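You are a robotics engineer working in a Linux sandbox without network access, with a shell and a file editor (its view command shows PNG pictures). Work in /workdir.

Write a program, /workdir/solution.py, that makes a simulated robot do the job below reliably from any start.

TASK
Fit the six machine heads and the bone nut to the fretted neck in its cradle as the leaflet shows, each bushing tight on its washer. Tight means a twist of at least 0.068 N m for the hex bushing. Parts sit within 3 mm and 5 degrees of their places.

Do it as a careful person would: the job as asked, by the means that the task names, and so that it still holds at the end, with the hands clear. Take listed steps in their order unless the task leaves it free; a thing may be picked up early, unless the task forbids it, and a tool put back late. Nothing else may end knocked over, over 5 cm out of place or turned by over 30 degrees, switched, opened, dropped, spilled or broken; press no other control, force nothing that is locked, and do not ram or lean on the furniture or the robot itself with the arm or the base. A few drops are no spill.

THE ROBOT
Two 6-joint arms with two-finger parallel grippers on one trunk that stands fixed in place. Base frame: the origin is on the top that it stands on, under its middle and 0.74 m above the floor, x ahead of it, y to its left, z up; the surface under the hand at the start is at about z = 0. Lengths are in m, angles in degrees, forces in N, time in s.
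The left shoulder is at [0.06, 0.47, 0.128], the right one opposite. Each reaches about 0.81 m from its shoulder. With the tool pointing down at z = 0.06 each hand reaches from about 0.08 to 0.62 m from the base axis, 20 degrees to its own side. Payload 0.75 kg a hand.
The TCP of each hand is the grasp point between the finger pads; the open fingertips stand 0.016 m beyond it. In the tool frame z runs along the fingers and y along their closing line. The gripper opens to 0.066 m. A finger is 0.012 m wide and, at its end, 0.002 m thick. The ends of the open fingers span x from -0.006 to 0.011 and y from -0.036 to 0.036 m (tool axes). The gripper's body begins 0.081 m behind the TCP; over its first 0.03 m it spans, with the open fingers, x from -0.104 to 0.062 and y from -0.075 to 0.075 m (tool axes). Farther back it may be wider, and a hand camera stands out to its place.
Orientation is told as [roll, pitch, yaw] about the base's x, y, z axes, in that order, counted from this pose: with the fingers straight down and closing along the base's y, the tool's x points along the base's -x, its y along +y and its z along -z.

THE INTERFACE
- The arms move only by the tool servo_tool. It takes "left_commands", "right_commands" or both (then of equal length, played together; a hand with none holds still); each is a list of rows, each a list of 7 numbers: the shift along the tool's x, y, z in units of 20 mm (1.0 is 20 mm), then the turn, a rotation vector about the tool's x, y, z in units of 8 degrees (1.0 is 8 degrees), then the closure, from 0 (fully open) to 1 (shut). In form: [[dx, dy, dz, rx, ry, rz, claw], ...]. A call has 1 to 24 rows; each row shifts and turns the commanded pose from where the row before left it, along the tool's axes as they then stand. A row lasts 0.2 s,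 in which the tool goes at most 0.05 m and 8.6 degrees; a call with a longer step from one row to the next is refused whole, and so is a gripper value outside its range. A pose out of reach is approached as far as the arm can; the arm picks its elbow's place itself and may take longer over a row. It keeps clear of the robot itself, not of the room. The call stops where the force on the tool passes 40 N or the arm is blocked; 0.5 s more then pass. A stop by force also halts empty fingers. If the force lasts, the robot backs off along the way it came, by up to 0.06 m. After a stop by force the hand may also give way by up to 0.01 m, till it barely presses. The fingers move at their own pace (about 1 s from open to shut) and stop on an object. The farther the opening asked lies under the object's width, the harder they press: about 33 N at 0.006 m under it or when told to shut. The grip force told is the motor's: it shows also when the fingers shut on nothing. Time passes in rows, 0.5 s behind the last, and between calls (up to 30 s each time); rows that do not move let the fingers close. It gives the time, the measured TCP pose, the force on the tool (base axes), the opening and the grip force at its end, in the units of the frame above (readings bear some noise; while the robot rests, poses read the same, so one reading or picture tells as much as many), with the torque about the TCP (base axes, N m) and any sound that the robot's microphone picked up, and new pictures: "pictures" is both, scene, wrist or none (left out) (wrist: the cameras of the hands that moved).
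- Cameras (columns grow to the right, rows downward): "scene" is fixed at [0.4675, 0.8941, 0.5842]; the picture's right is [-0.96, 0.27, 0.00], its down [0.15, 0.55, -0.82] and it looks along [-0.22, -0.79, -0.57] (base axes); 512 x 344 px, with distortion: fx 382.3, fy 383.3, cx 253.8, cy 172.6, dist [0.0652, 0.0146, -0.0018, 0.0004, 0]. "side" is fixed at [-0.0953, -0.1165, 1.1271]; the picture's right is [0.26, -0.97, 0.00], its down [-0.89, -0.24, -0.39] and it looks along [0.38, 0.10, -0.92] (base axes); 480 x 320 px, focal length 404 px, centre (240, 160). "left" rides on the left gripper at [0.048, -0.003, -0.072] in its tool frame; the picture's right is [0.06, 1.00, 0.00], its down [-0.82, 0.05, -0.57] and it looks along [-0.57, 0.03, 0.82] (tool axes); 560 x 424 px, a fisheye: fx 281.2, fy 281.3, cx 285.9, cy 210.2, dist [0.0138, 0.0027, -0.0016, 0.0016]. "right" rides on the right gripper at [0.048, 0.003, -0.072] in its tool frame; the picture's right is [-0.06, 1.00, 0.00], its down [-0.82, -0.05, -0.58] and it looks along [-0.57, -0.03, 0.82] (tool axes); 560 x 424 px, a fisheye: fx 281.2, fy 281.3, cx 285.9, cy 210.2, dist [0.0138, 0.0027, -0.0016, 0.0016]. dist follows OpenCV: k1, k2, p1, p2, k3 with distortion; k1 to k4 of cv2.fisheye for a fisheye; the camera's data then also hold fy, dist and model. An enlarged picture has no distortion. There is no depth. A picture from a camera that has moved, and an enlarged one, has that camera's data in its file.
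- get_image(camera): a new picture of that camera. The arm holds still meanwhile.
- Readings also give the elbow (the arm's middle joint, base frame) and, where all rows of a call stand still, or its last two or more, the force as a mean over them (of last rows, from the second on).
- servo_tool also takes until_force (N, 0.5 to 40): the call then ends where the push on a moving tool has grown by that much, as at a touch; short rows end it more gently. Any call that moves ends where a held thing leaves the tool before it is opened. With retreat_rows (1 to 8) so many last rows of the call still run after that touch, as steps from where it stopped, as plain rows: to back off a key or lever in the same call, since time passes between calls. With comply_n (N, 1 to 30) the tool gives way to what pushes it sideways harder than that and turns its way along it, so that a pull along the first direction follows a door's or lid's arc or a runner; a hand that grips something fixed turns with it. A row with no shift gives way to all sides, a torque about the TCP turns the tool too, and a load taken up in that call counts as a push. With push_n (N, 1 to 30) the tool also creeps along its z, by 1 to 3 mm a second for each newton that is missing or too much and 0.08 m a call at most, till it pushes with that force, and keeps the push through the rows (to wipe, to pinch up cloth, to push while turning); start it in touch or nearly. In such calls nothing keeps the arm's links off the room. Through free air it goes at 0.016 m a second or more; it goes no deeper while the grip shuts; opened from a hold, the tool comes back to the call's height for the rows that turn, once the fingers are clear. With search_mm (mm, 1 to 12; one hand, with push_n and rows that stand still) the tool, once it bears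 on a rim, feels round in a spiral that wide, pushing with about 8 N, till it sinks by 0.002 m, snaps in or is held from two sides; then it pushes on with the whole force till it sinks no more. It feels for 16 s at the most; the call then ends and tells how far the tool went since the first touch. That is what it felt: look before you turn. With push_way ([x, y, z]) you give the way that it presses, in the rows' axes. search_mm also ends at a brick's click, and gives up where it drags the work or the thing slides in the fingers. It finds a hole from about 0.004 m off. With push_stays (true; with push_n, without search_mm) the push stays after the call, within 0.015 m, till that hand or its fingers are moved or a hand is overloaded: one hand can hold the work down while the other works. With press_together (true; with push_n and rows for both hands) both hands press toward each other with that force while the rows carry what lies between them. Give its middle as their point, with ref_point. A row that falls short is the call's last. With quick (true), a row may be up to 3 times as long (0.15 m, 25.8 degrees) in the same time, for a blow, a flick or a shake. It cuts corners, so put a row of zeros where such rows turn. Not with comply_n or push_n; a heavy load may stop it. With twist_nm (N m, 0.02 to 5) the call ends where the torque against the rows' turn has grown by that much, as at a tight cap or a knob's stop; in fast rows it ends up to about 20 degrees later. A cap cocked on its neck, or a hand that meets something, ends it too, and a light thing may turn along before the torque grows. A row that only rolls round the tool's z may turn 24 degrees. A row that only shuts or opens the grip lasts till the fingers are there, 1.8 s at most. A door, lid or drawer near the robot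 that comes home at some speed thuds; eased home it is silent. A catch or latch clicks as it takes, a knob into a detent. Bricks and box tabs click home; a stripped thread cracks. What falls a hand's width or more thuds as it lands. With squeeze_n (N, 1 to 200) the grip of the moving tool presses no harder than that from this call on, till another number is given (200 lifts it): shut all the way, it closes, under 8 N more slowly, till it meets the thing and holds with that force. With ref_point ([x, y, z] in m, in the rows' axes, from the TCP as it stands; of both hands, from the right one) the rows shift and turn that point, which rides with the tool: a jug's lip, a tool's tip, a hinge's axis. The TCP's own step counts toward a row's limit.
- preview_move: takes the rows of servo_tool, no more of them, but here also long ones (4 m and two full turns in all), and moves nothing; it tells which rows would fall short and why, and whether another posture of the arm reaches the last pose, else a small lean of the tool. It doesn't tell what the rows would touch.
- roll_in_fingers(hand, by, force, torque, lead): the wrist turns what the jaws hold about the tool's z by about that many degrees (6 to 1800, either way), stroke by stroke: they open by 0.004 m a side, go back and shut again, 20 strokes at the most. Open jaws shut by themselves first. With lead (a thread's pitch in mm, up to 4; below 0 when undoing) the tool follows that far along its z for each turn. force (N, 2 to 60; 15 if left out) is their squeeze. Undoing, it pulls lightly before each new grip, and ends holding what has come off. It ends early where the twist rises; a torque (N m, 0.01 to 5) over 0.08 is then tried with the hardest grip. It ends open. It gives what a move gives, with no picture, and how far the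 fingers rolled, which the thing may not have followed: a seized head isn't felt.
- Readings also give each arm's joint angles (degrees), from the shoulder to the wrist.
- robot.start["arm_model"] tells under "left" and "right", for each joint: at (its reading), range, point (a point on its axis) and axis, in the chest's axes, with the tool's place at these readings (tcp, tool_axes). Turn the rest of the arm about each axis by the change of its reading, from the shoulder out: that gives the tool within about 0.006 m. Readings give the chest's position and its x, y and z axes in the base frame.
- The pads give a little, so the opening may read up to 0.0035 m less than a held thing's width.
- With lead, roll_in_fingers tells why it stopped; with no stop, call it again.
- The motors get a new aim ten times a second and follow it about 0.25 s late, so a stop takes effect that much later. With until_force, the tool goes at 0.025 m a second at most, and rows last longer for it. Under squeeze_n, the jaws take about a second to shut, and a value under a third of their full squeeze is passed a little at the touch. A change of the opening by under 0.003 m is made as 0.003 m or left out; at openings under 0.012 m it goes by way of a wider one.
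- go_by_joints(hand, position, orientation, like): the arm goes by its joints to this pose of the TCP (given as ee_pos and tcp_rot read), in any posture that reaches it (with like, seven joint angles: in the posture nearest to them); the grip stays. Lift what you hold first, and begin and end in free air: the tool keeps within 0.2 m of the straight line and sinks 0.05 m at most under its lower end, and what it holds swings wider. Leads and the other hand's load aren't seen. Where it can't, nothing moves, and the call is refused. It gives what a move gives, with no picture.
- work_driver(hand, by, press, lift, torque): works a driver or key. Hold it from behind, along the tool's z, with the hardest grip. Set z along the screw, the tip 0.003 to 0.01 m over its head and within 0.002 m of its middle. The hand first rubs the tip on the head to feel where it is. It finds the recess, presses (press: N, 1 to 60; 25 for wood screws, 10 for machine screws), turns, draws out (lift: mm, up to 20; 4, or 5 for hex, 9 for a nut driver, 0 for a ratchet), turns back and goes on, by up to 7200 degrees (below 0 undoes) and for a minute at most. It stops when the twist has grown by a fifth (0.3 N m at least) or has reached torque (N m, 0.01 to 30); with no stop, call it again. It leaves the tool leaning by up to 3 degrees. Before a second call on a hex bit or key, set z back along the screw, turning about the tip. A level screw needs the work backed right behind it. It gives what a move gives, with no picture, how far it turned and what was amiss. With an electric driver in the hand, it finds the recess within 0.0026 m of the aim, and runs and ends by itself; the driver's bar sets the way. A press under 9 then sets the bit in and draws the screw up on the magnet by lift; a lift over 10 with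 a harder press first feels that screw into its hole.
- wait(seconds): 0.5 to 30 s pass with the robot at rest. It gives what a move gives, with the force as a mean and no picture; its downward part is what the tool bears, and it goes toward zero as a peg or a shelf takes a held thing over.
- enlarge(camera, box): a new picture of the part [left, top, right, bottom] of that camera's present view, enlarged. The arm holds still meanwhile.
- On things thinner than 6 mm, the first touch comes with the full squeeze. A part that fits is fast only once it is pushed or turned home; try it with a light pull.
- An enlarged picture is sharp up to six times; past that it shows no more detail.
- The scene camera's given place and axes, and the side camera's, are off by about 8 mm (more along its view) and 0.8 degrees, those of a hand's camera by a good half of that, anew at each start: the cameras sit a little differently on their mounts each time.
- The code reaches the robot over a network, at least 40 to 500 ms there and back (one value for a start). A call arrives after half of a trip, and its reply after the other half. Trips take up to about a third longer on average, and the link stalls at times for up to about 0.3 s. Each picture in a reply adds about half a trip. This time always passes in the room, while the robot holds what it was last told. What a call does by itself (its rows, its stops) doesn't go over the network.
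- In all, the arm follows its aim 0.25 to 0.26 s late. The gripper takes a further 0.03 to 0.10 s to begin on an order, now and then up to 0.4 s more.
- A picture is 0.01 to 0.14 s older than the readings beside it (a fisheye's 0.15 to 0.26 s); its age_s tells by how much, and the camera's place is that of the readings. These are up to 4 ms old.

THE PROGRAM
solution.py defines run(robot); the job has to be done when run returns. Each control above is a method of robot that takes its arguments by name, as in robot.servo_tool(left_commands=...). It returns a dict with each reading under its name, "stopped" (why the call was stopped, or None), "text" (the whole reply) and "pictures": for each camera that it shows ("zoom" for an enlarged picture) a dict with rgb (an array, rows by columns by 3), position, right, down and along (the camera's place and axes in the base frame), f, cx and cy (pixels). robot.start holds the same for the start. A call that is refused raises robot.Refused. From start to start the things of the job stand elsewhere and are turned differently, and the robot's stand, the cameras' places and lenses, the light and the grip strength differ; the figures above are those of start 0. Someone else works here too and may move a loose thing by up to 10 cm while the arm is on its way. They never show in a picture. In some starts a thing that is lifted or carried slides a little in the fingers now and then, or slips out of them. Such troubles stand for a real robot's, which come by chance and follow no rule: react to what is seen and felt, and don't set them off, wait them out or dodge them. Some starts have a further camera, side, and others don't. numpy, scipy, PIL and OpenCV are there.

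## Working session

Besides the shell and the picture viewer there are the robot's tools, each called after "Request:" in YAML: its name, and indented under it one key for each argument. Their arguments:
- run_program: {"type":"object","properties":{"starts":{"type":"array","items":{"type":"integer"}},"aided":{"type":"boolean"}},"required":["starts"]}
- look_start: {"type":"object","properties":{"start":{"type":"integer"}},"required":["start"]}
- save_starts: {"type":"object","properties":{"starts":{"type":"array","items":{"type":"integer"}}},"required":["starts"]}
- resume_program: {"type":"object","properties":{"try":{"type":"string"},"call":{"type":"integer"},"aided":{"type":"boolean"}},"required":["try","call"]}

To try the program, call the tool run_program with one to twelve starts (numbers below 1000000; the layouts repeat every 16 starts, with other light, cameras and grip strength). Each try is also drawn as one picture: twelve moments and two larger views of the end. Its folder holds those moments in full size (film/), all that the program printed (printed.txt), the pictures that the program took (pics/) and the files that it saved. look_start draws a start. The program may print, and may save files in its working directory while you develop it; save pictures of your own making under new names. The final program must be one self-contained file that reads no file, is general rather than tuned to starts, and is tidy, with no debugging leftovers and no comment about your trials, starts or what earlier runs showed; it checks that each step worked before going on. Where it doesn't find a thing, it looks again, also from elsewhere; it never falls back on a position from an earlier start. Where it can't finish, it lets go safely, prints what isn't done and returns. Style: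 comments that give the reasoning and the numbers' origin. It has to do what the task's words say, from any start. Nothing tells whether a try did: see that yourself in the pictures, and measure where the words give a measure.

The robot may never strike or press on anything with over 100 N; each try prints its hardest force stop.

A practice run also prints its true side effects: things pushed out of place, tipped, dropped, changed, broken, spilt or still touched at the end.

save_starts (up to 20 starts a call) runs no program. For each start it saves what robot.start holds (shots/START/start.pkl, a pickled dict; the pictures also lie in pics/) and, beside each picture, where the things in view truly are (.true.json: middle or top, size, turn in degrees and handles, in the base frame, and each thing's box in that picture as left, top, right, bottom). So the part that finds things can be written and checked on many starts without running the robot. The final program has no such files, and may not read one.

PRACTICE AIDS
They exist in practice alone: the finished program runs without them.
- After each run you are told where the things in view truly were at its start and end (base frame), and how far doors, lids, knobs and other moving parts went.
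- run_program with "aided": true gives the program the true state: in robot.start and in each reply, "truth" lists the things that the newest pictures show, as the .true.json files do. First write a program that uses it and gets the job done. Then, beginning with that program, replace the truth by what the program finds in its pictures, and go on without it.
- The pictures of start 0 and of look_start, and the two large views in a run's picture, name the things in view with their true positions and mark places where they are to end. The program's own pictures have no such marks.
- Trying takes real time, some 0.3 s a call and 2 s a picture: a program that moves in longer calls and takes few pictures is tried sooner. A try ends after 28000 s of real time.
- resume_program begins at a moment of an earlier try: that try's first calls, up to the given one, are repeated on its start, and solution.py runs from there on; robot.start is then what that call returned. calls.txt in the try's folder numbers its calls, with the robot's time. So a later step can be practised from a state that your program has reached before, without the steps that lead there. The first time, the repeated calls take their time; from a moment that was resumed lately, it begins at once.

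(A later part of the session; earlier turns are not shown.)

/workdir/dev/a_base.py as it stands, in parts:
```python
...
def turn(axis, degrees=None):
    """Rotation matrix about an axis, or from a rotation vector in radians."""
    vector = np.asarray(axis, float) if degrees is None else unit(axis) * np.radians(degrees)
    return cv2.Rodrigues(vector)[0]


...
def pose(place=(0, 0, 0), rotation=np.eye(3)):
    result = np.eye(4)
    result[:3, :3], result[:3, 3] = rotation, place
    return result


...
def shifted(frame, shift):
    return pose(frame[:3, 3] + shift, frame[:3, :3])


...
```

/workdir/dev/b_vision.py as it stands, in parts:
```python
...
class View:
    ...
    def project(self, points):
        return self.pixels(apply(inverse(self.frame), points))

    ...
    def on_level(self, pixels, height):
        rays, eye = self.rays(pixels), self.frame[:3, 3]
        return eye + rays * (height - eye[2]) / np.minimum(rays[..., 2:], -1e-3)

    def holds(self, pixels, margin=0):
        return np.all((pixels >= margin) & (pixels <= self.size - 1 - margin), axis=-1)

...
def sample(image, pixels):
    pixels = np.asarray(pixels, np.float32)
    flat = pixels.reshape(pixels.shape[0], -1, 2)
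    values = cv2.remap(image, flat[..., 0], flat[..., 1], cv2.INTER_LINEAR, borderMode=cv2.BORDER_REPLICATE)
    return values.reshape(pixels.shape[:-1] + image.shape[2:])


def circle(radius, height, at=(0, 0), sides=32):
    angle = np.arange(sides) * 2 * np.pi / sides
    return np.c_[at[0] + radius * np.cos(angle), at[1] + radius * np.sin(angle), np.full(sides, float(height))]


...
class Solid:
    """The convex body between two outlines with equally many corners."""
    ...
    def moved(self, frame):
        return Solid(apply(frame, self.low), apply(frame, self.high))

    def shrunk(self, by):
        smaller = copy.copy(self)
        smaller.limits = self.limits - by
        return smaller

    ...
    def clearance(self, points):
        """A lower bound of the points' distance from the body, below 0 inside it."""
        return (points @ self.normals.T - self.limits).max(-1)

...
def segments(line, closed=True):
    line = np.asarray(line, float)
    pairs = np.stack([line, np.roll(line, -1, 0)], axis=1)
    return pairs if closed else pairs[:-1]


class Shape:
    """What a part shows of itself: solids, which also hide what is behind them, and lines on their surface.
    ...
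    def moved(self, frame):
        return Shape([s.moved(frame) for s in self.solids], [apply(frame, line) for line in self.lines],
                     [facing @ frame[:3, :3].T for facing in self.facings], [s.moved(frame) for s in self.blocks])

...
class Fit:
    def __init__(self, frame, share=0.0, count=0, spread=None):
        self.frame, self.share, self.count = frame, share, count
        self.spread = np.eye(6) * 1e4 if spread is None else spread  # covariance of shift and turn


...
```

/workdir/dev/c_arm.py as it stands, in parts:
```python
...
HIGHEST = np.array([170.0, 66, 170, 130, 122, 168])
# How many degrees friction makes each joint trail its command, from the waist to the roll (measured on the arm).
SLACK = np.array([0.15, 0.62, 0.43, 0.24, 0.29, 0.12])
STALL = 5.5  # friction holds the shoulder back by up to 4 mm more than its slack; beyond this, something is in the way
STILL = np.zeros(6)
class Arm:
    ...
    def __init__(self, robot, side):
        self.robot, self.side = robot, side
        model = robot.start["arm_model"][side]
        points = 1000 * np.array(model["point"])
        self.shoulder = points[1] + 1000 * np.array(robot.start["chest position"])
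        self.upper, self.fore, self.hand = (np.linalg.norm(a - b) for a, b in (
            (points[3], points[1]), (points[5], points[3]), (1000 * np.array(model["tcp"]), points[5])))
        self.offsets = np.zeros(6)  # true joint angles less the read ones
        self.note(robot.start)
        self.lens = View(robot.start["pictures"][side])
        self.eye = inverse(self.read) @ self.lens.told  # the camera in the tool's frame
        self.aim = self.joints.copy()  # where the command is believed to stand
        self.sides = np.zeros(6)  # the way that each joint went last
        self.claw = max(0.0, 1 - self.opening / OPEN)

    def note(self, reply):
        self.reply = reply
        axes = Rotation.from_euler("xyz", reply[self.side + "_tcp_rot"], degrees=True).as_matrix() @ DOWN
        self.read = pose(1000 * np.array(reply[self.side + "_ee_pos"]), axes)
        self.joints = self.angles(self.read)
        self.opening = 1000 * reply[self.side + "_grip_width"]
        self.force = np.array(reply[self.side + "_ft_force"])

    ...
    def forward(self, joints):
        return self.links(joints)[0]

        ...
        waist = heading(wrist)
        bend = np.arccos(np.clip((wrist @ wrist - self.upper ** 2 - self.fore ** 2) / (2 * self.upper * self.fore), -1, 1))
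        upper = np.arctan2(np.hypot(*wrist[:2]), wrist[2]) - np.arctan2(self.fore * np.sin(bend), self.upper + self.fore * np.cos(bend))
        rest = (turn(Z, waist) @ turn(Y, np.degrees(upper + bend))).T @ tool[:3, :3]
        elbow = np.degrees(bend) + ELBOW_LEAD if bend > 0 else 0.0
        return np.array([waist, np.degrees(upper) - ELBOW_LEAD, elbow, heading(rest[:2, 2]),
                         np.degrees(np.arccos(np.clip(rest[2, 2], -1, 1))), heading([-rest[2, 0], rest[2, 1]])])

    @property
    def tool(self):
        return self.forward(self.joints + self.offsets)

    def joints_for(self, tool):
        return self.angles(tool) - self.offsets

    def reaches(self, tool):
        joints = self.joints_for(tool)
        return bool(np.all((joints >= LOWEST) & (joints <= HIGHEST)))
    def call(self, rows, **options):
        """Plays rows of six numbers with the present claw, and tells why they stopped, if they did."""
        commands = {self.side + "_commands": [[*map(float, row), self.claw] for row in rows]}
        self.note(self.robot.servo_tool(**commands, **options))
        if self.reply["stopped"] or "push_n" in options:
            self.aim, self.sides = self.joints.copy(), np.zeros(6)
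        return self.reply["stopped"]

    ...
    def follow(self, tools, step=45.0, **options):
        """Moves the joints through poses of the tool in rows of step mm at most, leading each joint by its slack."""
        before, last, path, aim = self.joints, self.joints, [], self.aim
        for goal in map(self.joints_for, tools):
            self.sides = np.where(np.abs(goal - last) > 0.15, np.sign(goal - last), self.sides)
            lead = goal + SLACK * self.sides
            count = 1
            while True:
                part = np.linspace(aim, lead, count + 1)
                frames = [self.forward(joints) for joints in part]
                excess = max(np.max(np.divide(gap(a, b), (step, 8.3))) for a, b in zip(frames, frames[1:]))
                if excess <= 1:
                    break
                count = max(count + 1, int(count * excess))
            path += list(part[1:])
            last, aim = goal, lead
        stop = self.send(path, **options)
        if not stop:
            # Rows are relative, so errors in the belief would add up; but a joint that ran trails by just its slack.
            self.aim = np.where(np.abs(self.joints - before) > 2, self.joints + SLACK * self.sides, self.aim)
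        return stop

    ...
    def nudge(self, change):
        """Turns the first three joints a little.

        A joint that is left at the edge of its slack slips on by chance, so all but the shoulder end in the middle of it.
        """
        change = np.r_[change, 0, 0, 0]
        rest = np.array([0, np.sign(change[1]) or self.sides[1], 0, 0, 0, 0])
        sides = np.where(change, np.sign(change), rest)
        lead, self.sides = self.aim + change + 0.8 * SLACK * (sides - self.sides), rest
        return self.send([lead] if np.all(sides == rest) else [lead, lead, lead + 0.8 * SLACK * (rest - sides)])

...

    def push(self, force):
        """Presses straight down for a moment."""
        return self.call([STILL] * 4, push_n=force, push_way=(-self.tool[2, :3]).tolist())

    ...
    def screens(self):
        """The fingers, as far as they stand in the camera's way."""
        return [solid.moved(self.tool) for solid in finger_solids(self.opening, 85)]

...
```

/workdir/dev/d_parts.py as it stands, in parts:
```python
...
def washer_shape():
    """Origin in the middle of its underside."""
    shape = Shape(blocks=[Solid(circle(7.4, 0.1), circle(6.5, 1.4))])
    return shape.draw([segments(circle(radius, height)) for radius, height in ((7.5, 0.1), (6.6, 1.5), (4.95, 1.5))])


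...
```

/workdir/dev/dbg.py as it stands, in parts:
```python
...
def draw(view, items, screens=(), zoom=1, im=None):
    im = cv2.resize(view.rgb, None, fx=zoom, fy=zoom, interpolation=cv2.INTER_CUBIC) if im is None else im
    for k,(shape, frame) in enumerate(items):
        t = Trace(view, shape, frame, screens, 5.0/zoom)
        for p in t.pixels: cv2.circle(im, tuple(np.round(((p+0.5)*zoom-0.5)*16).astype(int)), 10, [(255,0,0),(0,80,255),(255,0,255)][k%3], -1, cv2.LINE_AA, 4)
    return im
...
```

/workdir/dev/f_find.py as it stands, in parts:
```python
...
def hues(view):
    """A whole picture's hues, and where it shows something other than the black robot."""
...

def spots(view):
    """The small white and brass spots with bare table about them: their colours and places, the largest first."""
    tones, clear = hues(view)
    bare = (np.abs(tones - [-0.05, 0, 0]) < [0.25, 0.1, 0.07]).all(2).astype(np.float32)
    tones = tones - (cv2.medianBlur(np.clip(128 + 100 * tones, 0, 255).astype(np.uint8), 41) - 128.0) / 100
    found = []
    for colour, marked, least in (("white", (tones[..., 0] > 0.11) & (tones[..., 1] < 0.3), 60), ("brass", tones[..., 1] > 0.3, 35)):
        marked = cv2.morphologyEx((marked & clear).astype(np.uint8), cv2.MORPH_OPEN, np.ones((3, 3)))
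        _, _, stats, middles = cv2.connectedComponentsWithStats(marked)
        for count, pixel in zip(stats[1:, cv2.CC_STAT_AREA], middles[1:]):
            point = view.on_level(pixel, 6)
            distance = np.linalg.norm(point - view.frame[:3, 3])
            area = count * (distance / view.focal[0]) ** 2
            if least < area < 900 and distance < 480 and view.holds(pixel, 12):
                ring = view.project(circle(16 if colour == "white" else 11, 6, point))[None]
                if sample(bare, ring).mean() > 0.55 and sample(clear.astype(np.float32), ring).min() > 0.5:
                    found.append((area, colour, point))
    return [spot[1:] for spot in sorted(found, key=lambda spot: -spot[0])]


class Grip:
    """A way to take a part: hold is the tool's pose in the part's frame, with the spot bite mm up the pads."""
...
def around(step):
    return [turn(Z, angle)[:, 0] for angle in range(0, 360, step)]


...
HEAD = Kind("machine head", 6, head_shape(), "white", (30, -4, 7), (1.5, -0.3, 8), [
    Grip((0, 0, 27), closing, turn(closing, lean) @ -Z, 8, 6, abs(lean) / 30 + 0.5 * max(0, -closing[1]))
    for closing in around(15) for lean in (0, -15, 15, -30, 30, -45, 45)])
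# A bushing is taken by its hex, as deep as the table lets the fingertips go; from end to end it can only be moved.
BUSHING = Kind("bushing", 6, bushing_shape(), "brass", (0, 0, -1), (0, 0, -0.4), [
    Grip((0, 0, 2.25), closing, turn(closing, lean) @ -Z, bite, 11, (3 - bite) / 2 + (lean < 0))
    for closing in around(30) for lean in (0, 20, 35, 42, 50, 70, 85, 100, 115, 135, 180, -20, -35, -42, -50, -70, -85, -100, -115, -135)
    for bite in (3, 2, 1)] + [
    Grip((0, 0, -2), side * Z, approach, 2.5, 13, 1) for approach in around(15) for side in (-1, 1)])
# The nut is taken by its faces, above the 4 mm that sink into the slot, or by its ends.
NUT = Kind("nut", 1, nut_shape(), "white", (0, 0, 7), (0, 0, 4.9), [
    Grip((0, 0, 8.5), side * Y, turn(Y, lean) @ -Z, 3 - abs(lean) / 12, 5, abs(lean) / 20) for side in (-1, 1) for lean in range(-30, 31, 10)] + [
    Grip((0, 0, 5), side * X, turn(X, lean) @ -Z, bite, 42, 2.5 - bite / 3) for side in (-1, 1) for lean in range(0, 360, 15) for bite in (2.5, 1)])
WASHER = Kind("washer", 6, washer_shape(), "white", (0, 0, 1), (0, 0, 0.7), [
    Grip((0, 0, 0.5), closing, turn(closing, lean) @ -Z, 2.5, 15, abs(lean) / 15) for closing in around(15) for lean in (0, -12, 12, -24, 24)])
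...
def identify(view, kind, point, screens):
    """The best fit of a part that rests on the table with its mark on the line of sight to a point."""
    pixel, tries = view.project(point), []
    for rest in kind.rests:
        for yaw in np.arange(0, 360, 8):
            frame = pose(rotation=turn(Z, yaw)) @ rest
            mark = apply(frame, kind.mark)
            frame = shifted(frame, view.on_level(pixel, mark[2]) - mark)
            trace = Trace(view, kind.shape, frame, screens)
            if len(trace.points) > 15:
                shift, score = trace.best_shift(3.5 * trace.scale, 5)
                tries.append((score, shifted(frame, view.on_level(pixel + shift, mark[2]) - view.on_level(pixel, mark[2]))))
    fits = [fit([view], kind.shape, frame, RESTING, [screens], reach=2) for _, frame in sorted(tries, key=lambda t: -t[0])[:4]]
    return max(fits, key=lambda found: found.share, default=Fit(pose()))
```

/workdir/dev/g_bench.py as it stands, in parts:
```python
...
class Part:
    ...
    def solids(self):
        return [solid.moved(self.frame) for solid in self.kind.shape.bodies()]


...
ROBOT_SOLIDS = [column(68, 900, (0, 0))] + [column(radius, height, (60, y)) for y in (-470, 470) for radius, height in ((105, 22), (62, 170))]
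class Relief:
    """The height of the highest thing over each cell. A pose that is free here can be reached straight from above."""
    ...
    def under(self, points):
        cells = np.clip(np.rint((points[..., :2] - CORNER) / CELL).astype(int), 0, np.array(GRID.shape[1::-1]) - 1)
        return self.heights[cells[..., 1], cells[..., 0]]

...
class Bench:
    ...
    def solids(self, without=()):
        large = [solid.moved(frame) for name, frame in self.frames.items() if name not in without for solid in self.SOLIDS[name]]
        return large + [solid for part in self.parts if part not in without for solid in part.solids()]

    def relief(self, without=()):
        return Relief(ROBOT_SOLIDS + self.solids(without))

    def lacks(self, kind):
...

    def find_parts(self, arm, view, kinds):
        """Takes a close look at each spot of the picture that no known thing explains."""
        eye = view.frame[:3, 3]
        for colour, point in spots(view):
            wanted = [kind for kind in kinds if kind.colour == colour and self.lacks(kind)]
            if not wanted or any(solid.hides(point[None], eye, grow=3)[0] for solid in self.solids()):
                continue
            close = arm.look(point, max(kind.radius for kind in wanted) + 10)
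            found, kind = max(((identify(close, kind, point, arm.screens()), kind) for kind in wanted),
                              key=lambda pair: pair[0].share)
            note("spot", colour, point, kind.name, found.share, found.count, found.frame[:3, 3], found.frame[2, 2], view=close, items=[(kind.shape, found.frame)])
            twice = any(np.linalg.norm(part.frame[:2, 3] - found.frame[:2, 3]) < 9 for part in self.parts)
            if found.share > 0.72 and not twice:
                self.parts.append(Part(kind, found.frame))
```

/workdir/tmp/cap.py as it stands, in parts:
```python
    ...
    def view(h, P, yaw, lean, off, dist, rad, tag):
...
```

View /workdir/tmp/a.png

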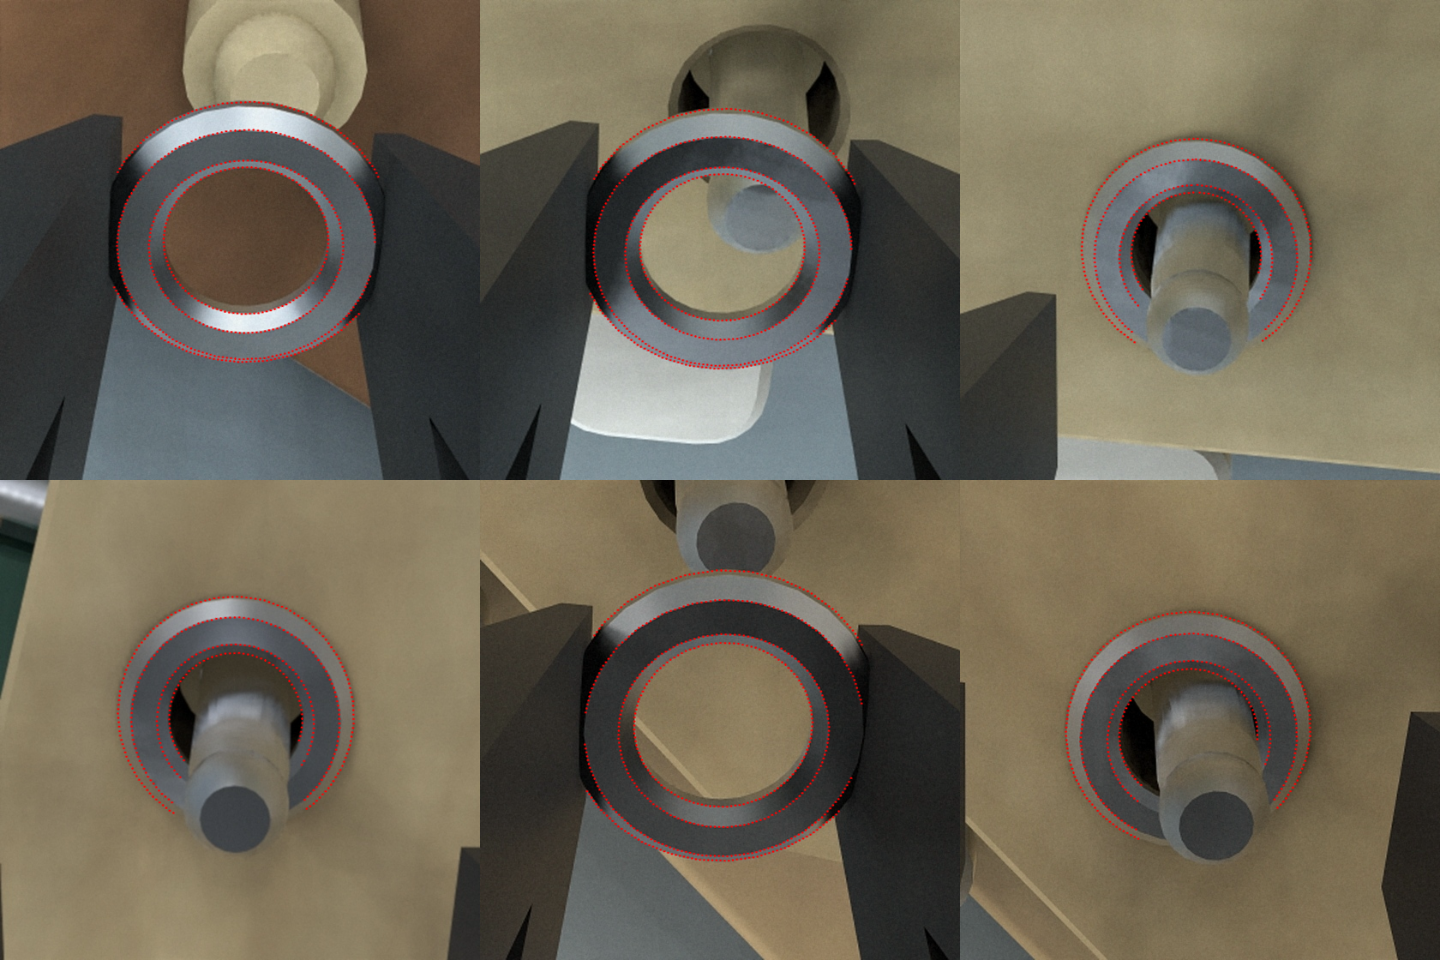

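```bash
cd /workdir; cp -r dev tmp/dev_c6; python3 - <<'E'
def sub(p,a,b,n=1):
    s=open(p).read(); assert s.count(a)>=1,(p,a); 
    if n==1: assert s.count(a)==1,(p,a,s.count(a))
    open(p,'w').write(s.replace(a,b))
# --- parts
sub('dev/d_parts.py','''    shape = Shape(blocks=[Solid(circle(7.4, 0.1), circle(6.5, 1.4))])
    return shape.draw([segments(circle(radius, height)) for radius, height in ((7.5, 0.1), (6.6, 1.5), (4.95, 1.5))])''',
'''    shape = Shape(blocks=[Solid(circle(7.4, 0), circle(7.1, 0.7))])
    return shape.draw([segments(circle(radius, height)) for radius, height in ((7.5, 0.3), (6.58, 1.5), (4.96, 1.5), (4.23, 0.77))])''')
# --- vision
sub('dev/b_vision.py','''    def __init__(self, frame, share=0.0, count=0, spread=None):
        self.frame, self.share, self.count = frame, share, count
''','''    """A pose, and the share of the shape's edge points that lie on edges of the pictures there."""

    def __init__(self, frame, share=0.0, count=0, spread=None):
        self.frame, self.share, self.count = frame, share, count
        self.support = count * (share - 0.6)  # by chance up to 0.6 of them do; this ranks poses that show more edges or fewer
''')
# --- arm
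sub('dev/c_arm.py','''# How many degrees friction makes each joint trail its command, from the waist to the roll (measured on the arm).
SLACK = np.array([0.15, 0.62, 0.43, 0.24, 0.29, 0.12])
''','')
sub('dev/c_arm.py','''        self.offsets = np.zeros(6)  # true joint angles less the read ones
''','''        self.offsets = np.zeros(6)  # true joint angles less the read ones
        self.other = None  # the other arm, which creeps by some mm while this one works
''')
sub('dev/c_arm.py','''    @property
    def tool(self):''','''    def slack(self, joints):
        """How many degrees friction makes each joint trail its command (measured); the shoulder's grows with its load."""
        reach = np.linalg.norm((self.forward(joints)[:3, 3] - self.shoulder)[:2])
        return np.array([0.15, np.interp(reach, (200, 380), (0.5, 0.8)), 0.43, 0.24, 0.29, 0.12])

    @property
    def tool(self):''')
sub('dev/c_arm.py','''        self.note(self.robot.servo_tool(**commands, **options))
''','''        self.note(self.robot.servo_tool(**commands, **options))
        self.other.note(self.reply)
''')
sub('dev/c_arm.py','lead = goal + SLACK * self.sides','lead = goal + self.slack(goal) * self.sides')
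sub('dev/c_arm.py','self.joints + SLACK * self.sides, self.aim)','self.joints + self.slack(self.joints) * self.sides, self.aim)')
sub('dev/c_arm.py','''        change = np.r_[change, 0, 0, 0]
''','''        change, slack = np.r_[change, 0, 0, 0], 0.8 * self.slack(self.joints)
''')
sub('dev/c_arm.py','change + 0.8 * SLACK * (sides','change + slack * (sides')
sub('dev/c_arm.py','lead + 0.8 * SLACK * (rest','lead + slack * (rest')
sub('dev/c_arm.py','''    def push(self, force):
        """Presses straight down for a moment."""
        return self.call([STILL] * 4, push_n=force, push_way=(-self.tool[2, :3]).tolist())''',
'''    def push(self, force, drag=(0, 0, 0)):
        """Presses straight down for a moment, and then drags what it presses on by a shift."""
        rows = [STILL] * 4 + [np.r_[np.dot(drag, self.tool[:3, :3]) / 20 / 4, 0, 0, 0]] * 4 * bool(np.any(drag))
        return self.call(rows, push_n=force, push_way=(-self.tool[2, :3]).tolist())''')
# --- find
sub('dev/f_find.py','''def spots(view):
    """The small white and brass spots with bare table about them: their colours and places, the largest first."""
    tones, clear = hues(view)
    bare = (np.abs(tones - [-0.05, 0, 0]) < [0.25, 0.1, 0.07]).all(2).astype(np.float32)
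    tones = tones - (cv2.medianBlur(np.clip(128 + 100 * tones, 0, 255).astype(np.uint8), 41) - 128.0) / 100
    found = []
    for colour, marked, least in (("white", (tones[..., 0] > 0.11) & (tones[..., 1] < 0.3), 60), ("brass", tones[..., 1] > 0.3, 35)):
        marked = cv2.morphologyEx((marked & clear).astype(np.uint8), cv2.MORPH_OPEN, np.ones((3, 3)))
        _, _, stats, middles = cv2.connectedComponentsWithStats(marked)
        for count, pixel in zip(stats[1:, cv2.CC_STAT_AREA], middles[1:]):
            point = view.on_level(pixel, 6)
            distance = np.linalg.norm(point - view.frame[:3, 3])
            area = count * (distance / view.focal[0]) ** 2
            if least < area < 900 and distance < 480 and view.holds(pixel, 12):
                ring = view.project(circle(16 if colour == "white" else 11, 6, point))[None]
                if sample(bare, ring).mean() > 0.55 and sample(clear.astype(np.float32), ring).min() > 0.5:
                    found.append((area, colour, point))
    return [spot[1:] for spot in sorted(found, key=lambda spot: -spot[0])]
''','''MARK_HEIGHT = 6.0  # a resting part shows its colour about this far over what it rests on


def spots(view, ground, near=None):
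    """The small white and brass spots: their colours and places, the largest first.

    A spot needs bare table about it, unless it lies within 120 mm of the place near which something has fallen.
    """
    tones, clear = hues(view)
    bare = (np.abs(tones - [-0.05, 0, 0]) < [0.25, 0.1, 0.07]).all(2).astype(np.float32)
    excess = tones - (cv2.medianBlur(np.clip(128 + 100 * tones, 0, 255).astype(np.uint8), 41) - 128.0) / 100
    white = ((excess[..., 0] > 0.11) | (excess[..., 1] < -0.15) & (tones[..., 0] > 0.2)) & (tones[..., 1] < 0.27)
    brass = (excess[..., 1] > 0.3) & (tones[..., 2] > 0.08)
    found = []
    for colour, marked, least in (("white", white, 60), ("brass", brass, 35)):
        marked = cv2.morphologyEx((marked & clear).astype(np.uint8), cv2.MORPH_OPEN, np.ones((3, 3)))
        _, _, stats, middles = cv2.connectedComponentsWithStats(marked)
        for count, pixel in zip(stats[1:, cv2.CC_STAT_AREA], middles[1:]):
            line = np.array([view.on_level(pixel, height + MARK_HEIGHT) for height in range(70, -1, -1)])
            point = line[np.argmax(line[:, 2] - MARK_HEIGHT < ground.under(line) + 0.5)]
            distance = np.linalg.norm(point - view.frame[:3, 3])
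            area = count * (distance / view.focal[0]) ** 2
            if least < area < 900 and distance < 480 and view.holds(pixel, 12):
                ring = view.project(circle(16 if colour == "white" else 11, point[2], point))[None]
                likely = sample(bare, ring).mean() > 0.55 or near is not None and np.linalg.norm((point - near)[:2]) < 120
                if likely and sample(clear.astype(np.float32), ring).min() > 0.5:
                    found.append((area, colour, point))
    return [spot[1:] for spot in sorted(found, key=lambda spot: -spot[0])]
''')
sub('dev/f_find.py','''# A bushing is taken by its hex, as deep as the table lets the fingertips go; from end to end it can only be moved.''',
'''# A bushing is taken by its hex, as deep as the table lets the fingertips go.''')
sub('dev/f_find.py','''    for bite in (3, 2, 1)] + [
    Grip((0, 0, -2), side * Z, approach, 2.5, 13, 1) for approach in around(15) for side in (-1, 1)])
''','''    for bite in (3, 2, 1)])
# Where it lies too far out for that, it is first brought closer in a grip from end to end or askew.
BUSHING.grips += [Grip((0, 0, -1.5), closing @ lying, turn(closing, lean) @ -Z @ lying, 3, 13.5, 2.5 - abs(closing @ lying[:, 2]))
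                  for lying in [BUSHING.rests[0][:3, :3]] for closing in around(10) if abs(closing @ lying[:, 2]) > 0.4
                  for lean in (0, 20, 30, 38, 45, 52, -20, -30, -38)]
''')
sub('dev/f_find.py','''    """The best fit of a part that rests on the table with its mark on the line of sight to a point."""''',
'''    """The best fit of a part that rests on a level surface with its mark at a point, or on the line of sight to that."""''')
sub('dev/f_find.py','''            frame = pose(rotation=turn(Z, yaw)) @ rest
''','''            frame = pose(Z * (point[2] - MARK_HEIGHT), turn(Z, yaw)) @ rest
''')
sub('dev/f_find.py','''                tries.append((score, shifted(''','''                tries.append((score * len(trace.points) ** 0.3, shifted(''')
sub('dev/f_find.py','''key=lambda t: -t[0])[:4]]
    return max(fits, key=lambda found: found.share, default=Fit(pose()))''','''key=lambda t: -t[0])[:5]]
    return max(fits, key=lambda found: found.support, default=Fit(pose()))''')
sub('dev/g_bench.py','''    def find_parts(self, arm, view, kinds):
        """Takes a close look at each spot of the picture that no known thing explains."""
        eye = view.frame[:3, 3]
        for colour, point in spots(view):''','''    def find_parts(self, arm, view, kinds, near):
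        """Takes a close look at each spot of the picture that no known thing explains."""
        eye = view.frame[:3, 3]
        for colour, point in spots(view, Relief(self.solids([*self.parts, "leaflet", "wall"]), margin=0), near):''')
sub('dev/g_bench.py','''            found, kind = max(((identify(close, kind, point, arm.screens()), kind) for kind in wanted),
                              key=lambda pair: pair[0].share)''','''            screens = arm.screens() + self.screens(point, 20)
            found, kind = max(((identify(close, kind, point, screens), kind) for kind in wanted), key=lambda pair: pair[0].share)''')
sub('dev/g_bench.py','''    def relief(self, without=()):
        return Relief(ROBOT_SOLIDS + self.solids(without))
''','''    def screens(self, point, radius, without=()):
        """What may hide the ball about a point; it is shrunk a little, since things touch."""
        return [solid.shrunk(0.8) for solid in self.solids(without) if solid.clearance(point) < radius + 40]
''')
E
grep -n 'relief(' dev/*.py; python3 - <<'E'
exec(open('/workdir/dev/dbg.py').read())
for k in (HEAD,BUSHING,NUT,WASHER):
    print(k.name,len(k.grips)); 
    for r in k.rests: print('   z axis',r[:3,2],'x',r[:3,0],'h',r[2,3])
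E
```

```text
machine head 168
   z axis [0. 0. 1.] x [1. 0. 0.] h -0.0
   z axis [0. 1. 0.] x [ 1.  0. -0.] h 10.0
   z axis [-0.06 -0.97 -0.25] x [ 0.99 -0.08  0.06] h 12.585905872613935
   z axis [-0.96 -0.   -0.27] x [-0.27  0.    0.96] h 13.20534019347634
bushing 954
   z axis [0.86 0.49 0.15] x [ 0.36 -0.37 -0.86] h 4.9387556102165435
   z axis [0. 0. 1.] x [1. 0. 0.] h 8.45
nut 110
   z axis [ 0. -1.  0.] x [1. 0. 0.] h 2.49
   z axis [0. 0. 1.] x [1. 0. 0.] h -0.3
   z axis [ 0. -0. -1.] x [-1.  0. -0.] h 9.95
washer 120
   z axis [0. 0. 1.] x [1. 0. 0.] h -0.3
   z axis [ 0. -0. -1.] x [-1.  0. -0.] h 1.5
```

```bash
cd /workdir; ls dev tmp; wc -l dev/*.py
```

```text
dev:
a_base.py
b_vision.py
c_arm.py
d_parts.py
dbg.py
e_calib.py
f_find.py
g_bench.py
h_plan.py
i_hands.py
j_job.py
kin.py
mont.py
show.py
sumry.py
y_note.py

tmp:
_cp.py
_from.py
a.png
a.py
b.png
c.png
cal.pkl
cal.py
cal2.py
cal3.pkl
cap.py
dev_c6
exp1.py
exp10.py
exp11.py
exp12.py
exp13.py
exp2.py
exp3.py
exp4.py
exp5.py
exp6.py
exp7.py
exp8.py
exp9.py
few.py
from.py
full.py
geo1.py
geo2.py
geo3.py
geo4.py
geo5.py
geo6.py
geo7.py
hs.pkl
lag.pkl
lag.py
lag2.py
lag3.py
m_scene0.png
m_scene1.png
m_side0.png
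m_side1.png
plan.py
t1.py
t2.py
t3.py
t4.py
t5.py
t6.py
    81 dev/a_base.py
   333 dev/b_vision.py
   218 dev/c_arm.py
   142 dev/d_parts.py
    69 dev/dbg.py
    45 dev/e_calib.py
   178 dev/f_find.py
   126 dev/g_bench.py
    88 dev/h_plan.py
   232 dev/i_hands.py
   279 dev/j_job.py
    33 dev/kin.py
    10 dev/mont.py
     6 dev/show.py
     7 dev/sumry.py
    84 dev/y_note.py
  1931 total
```

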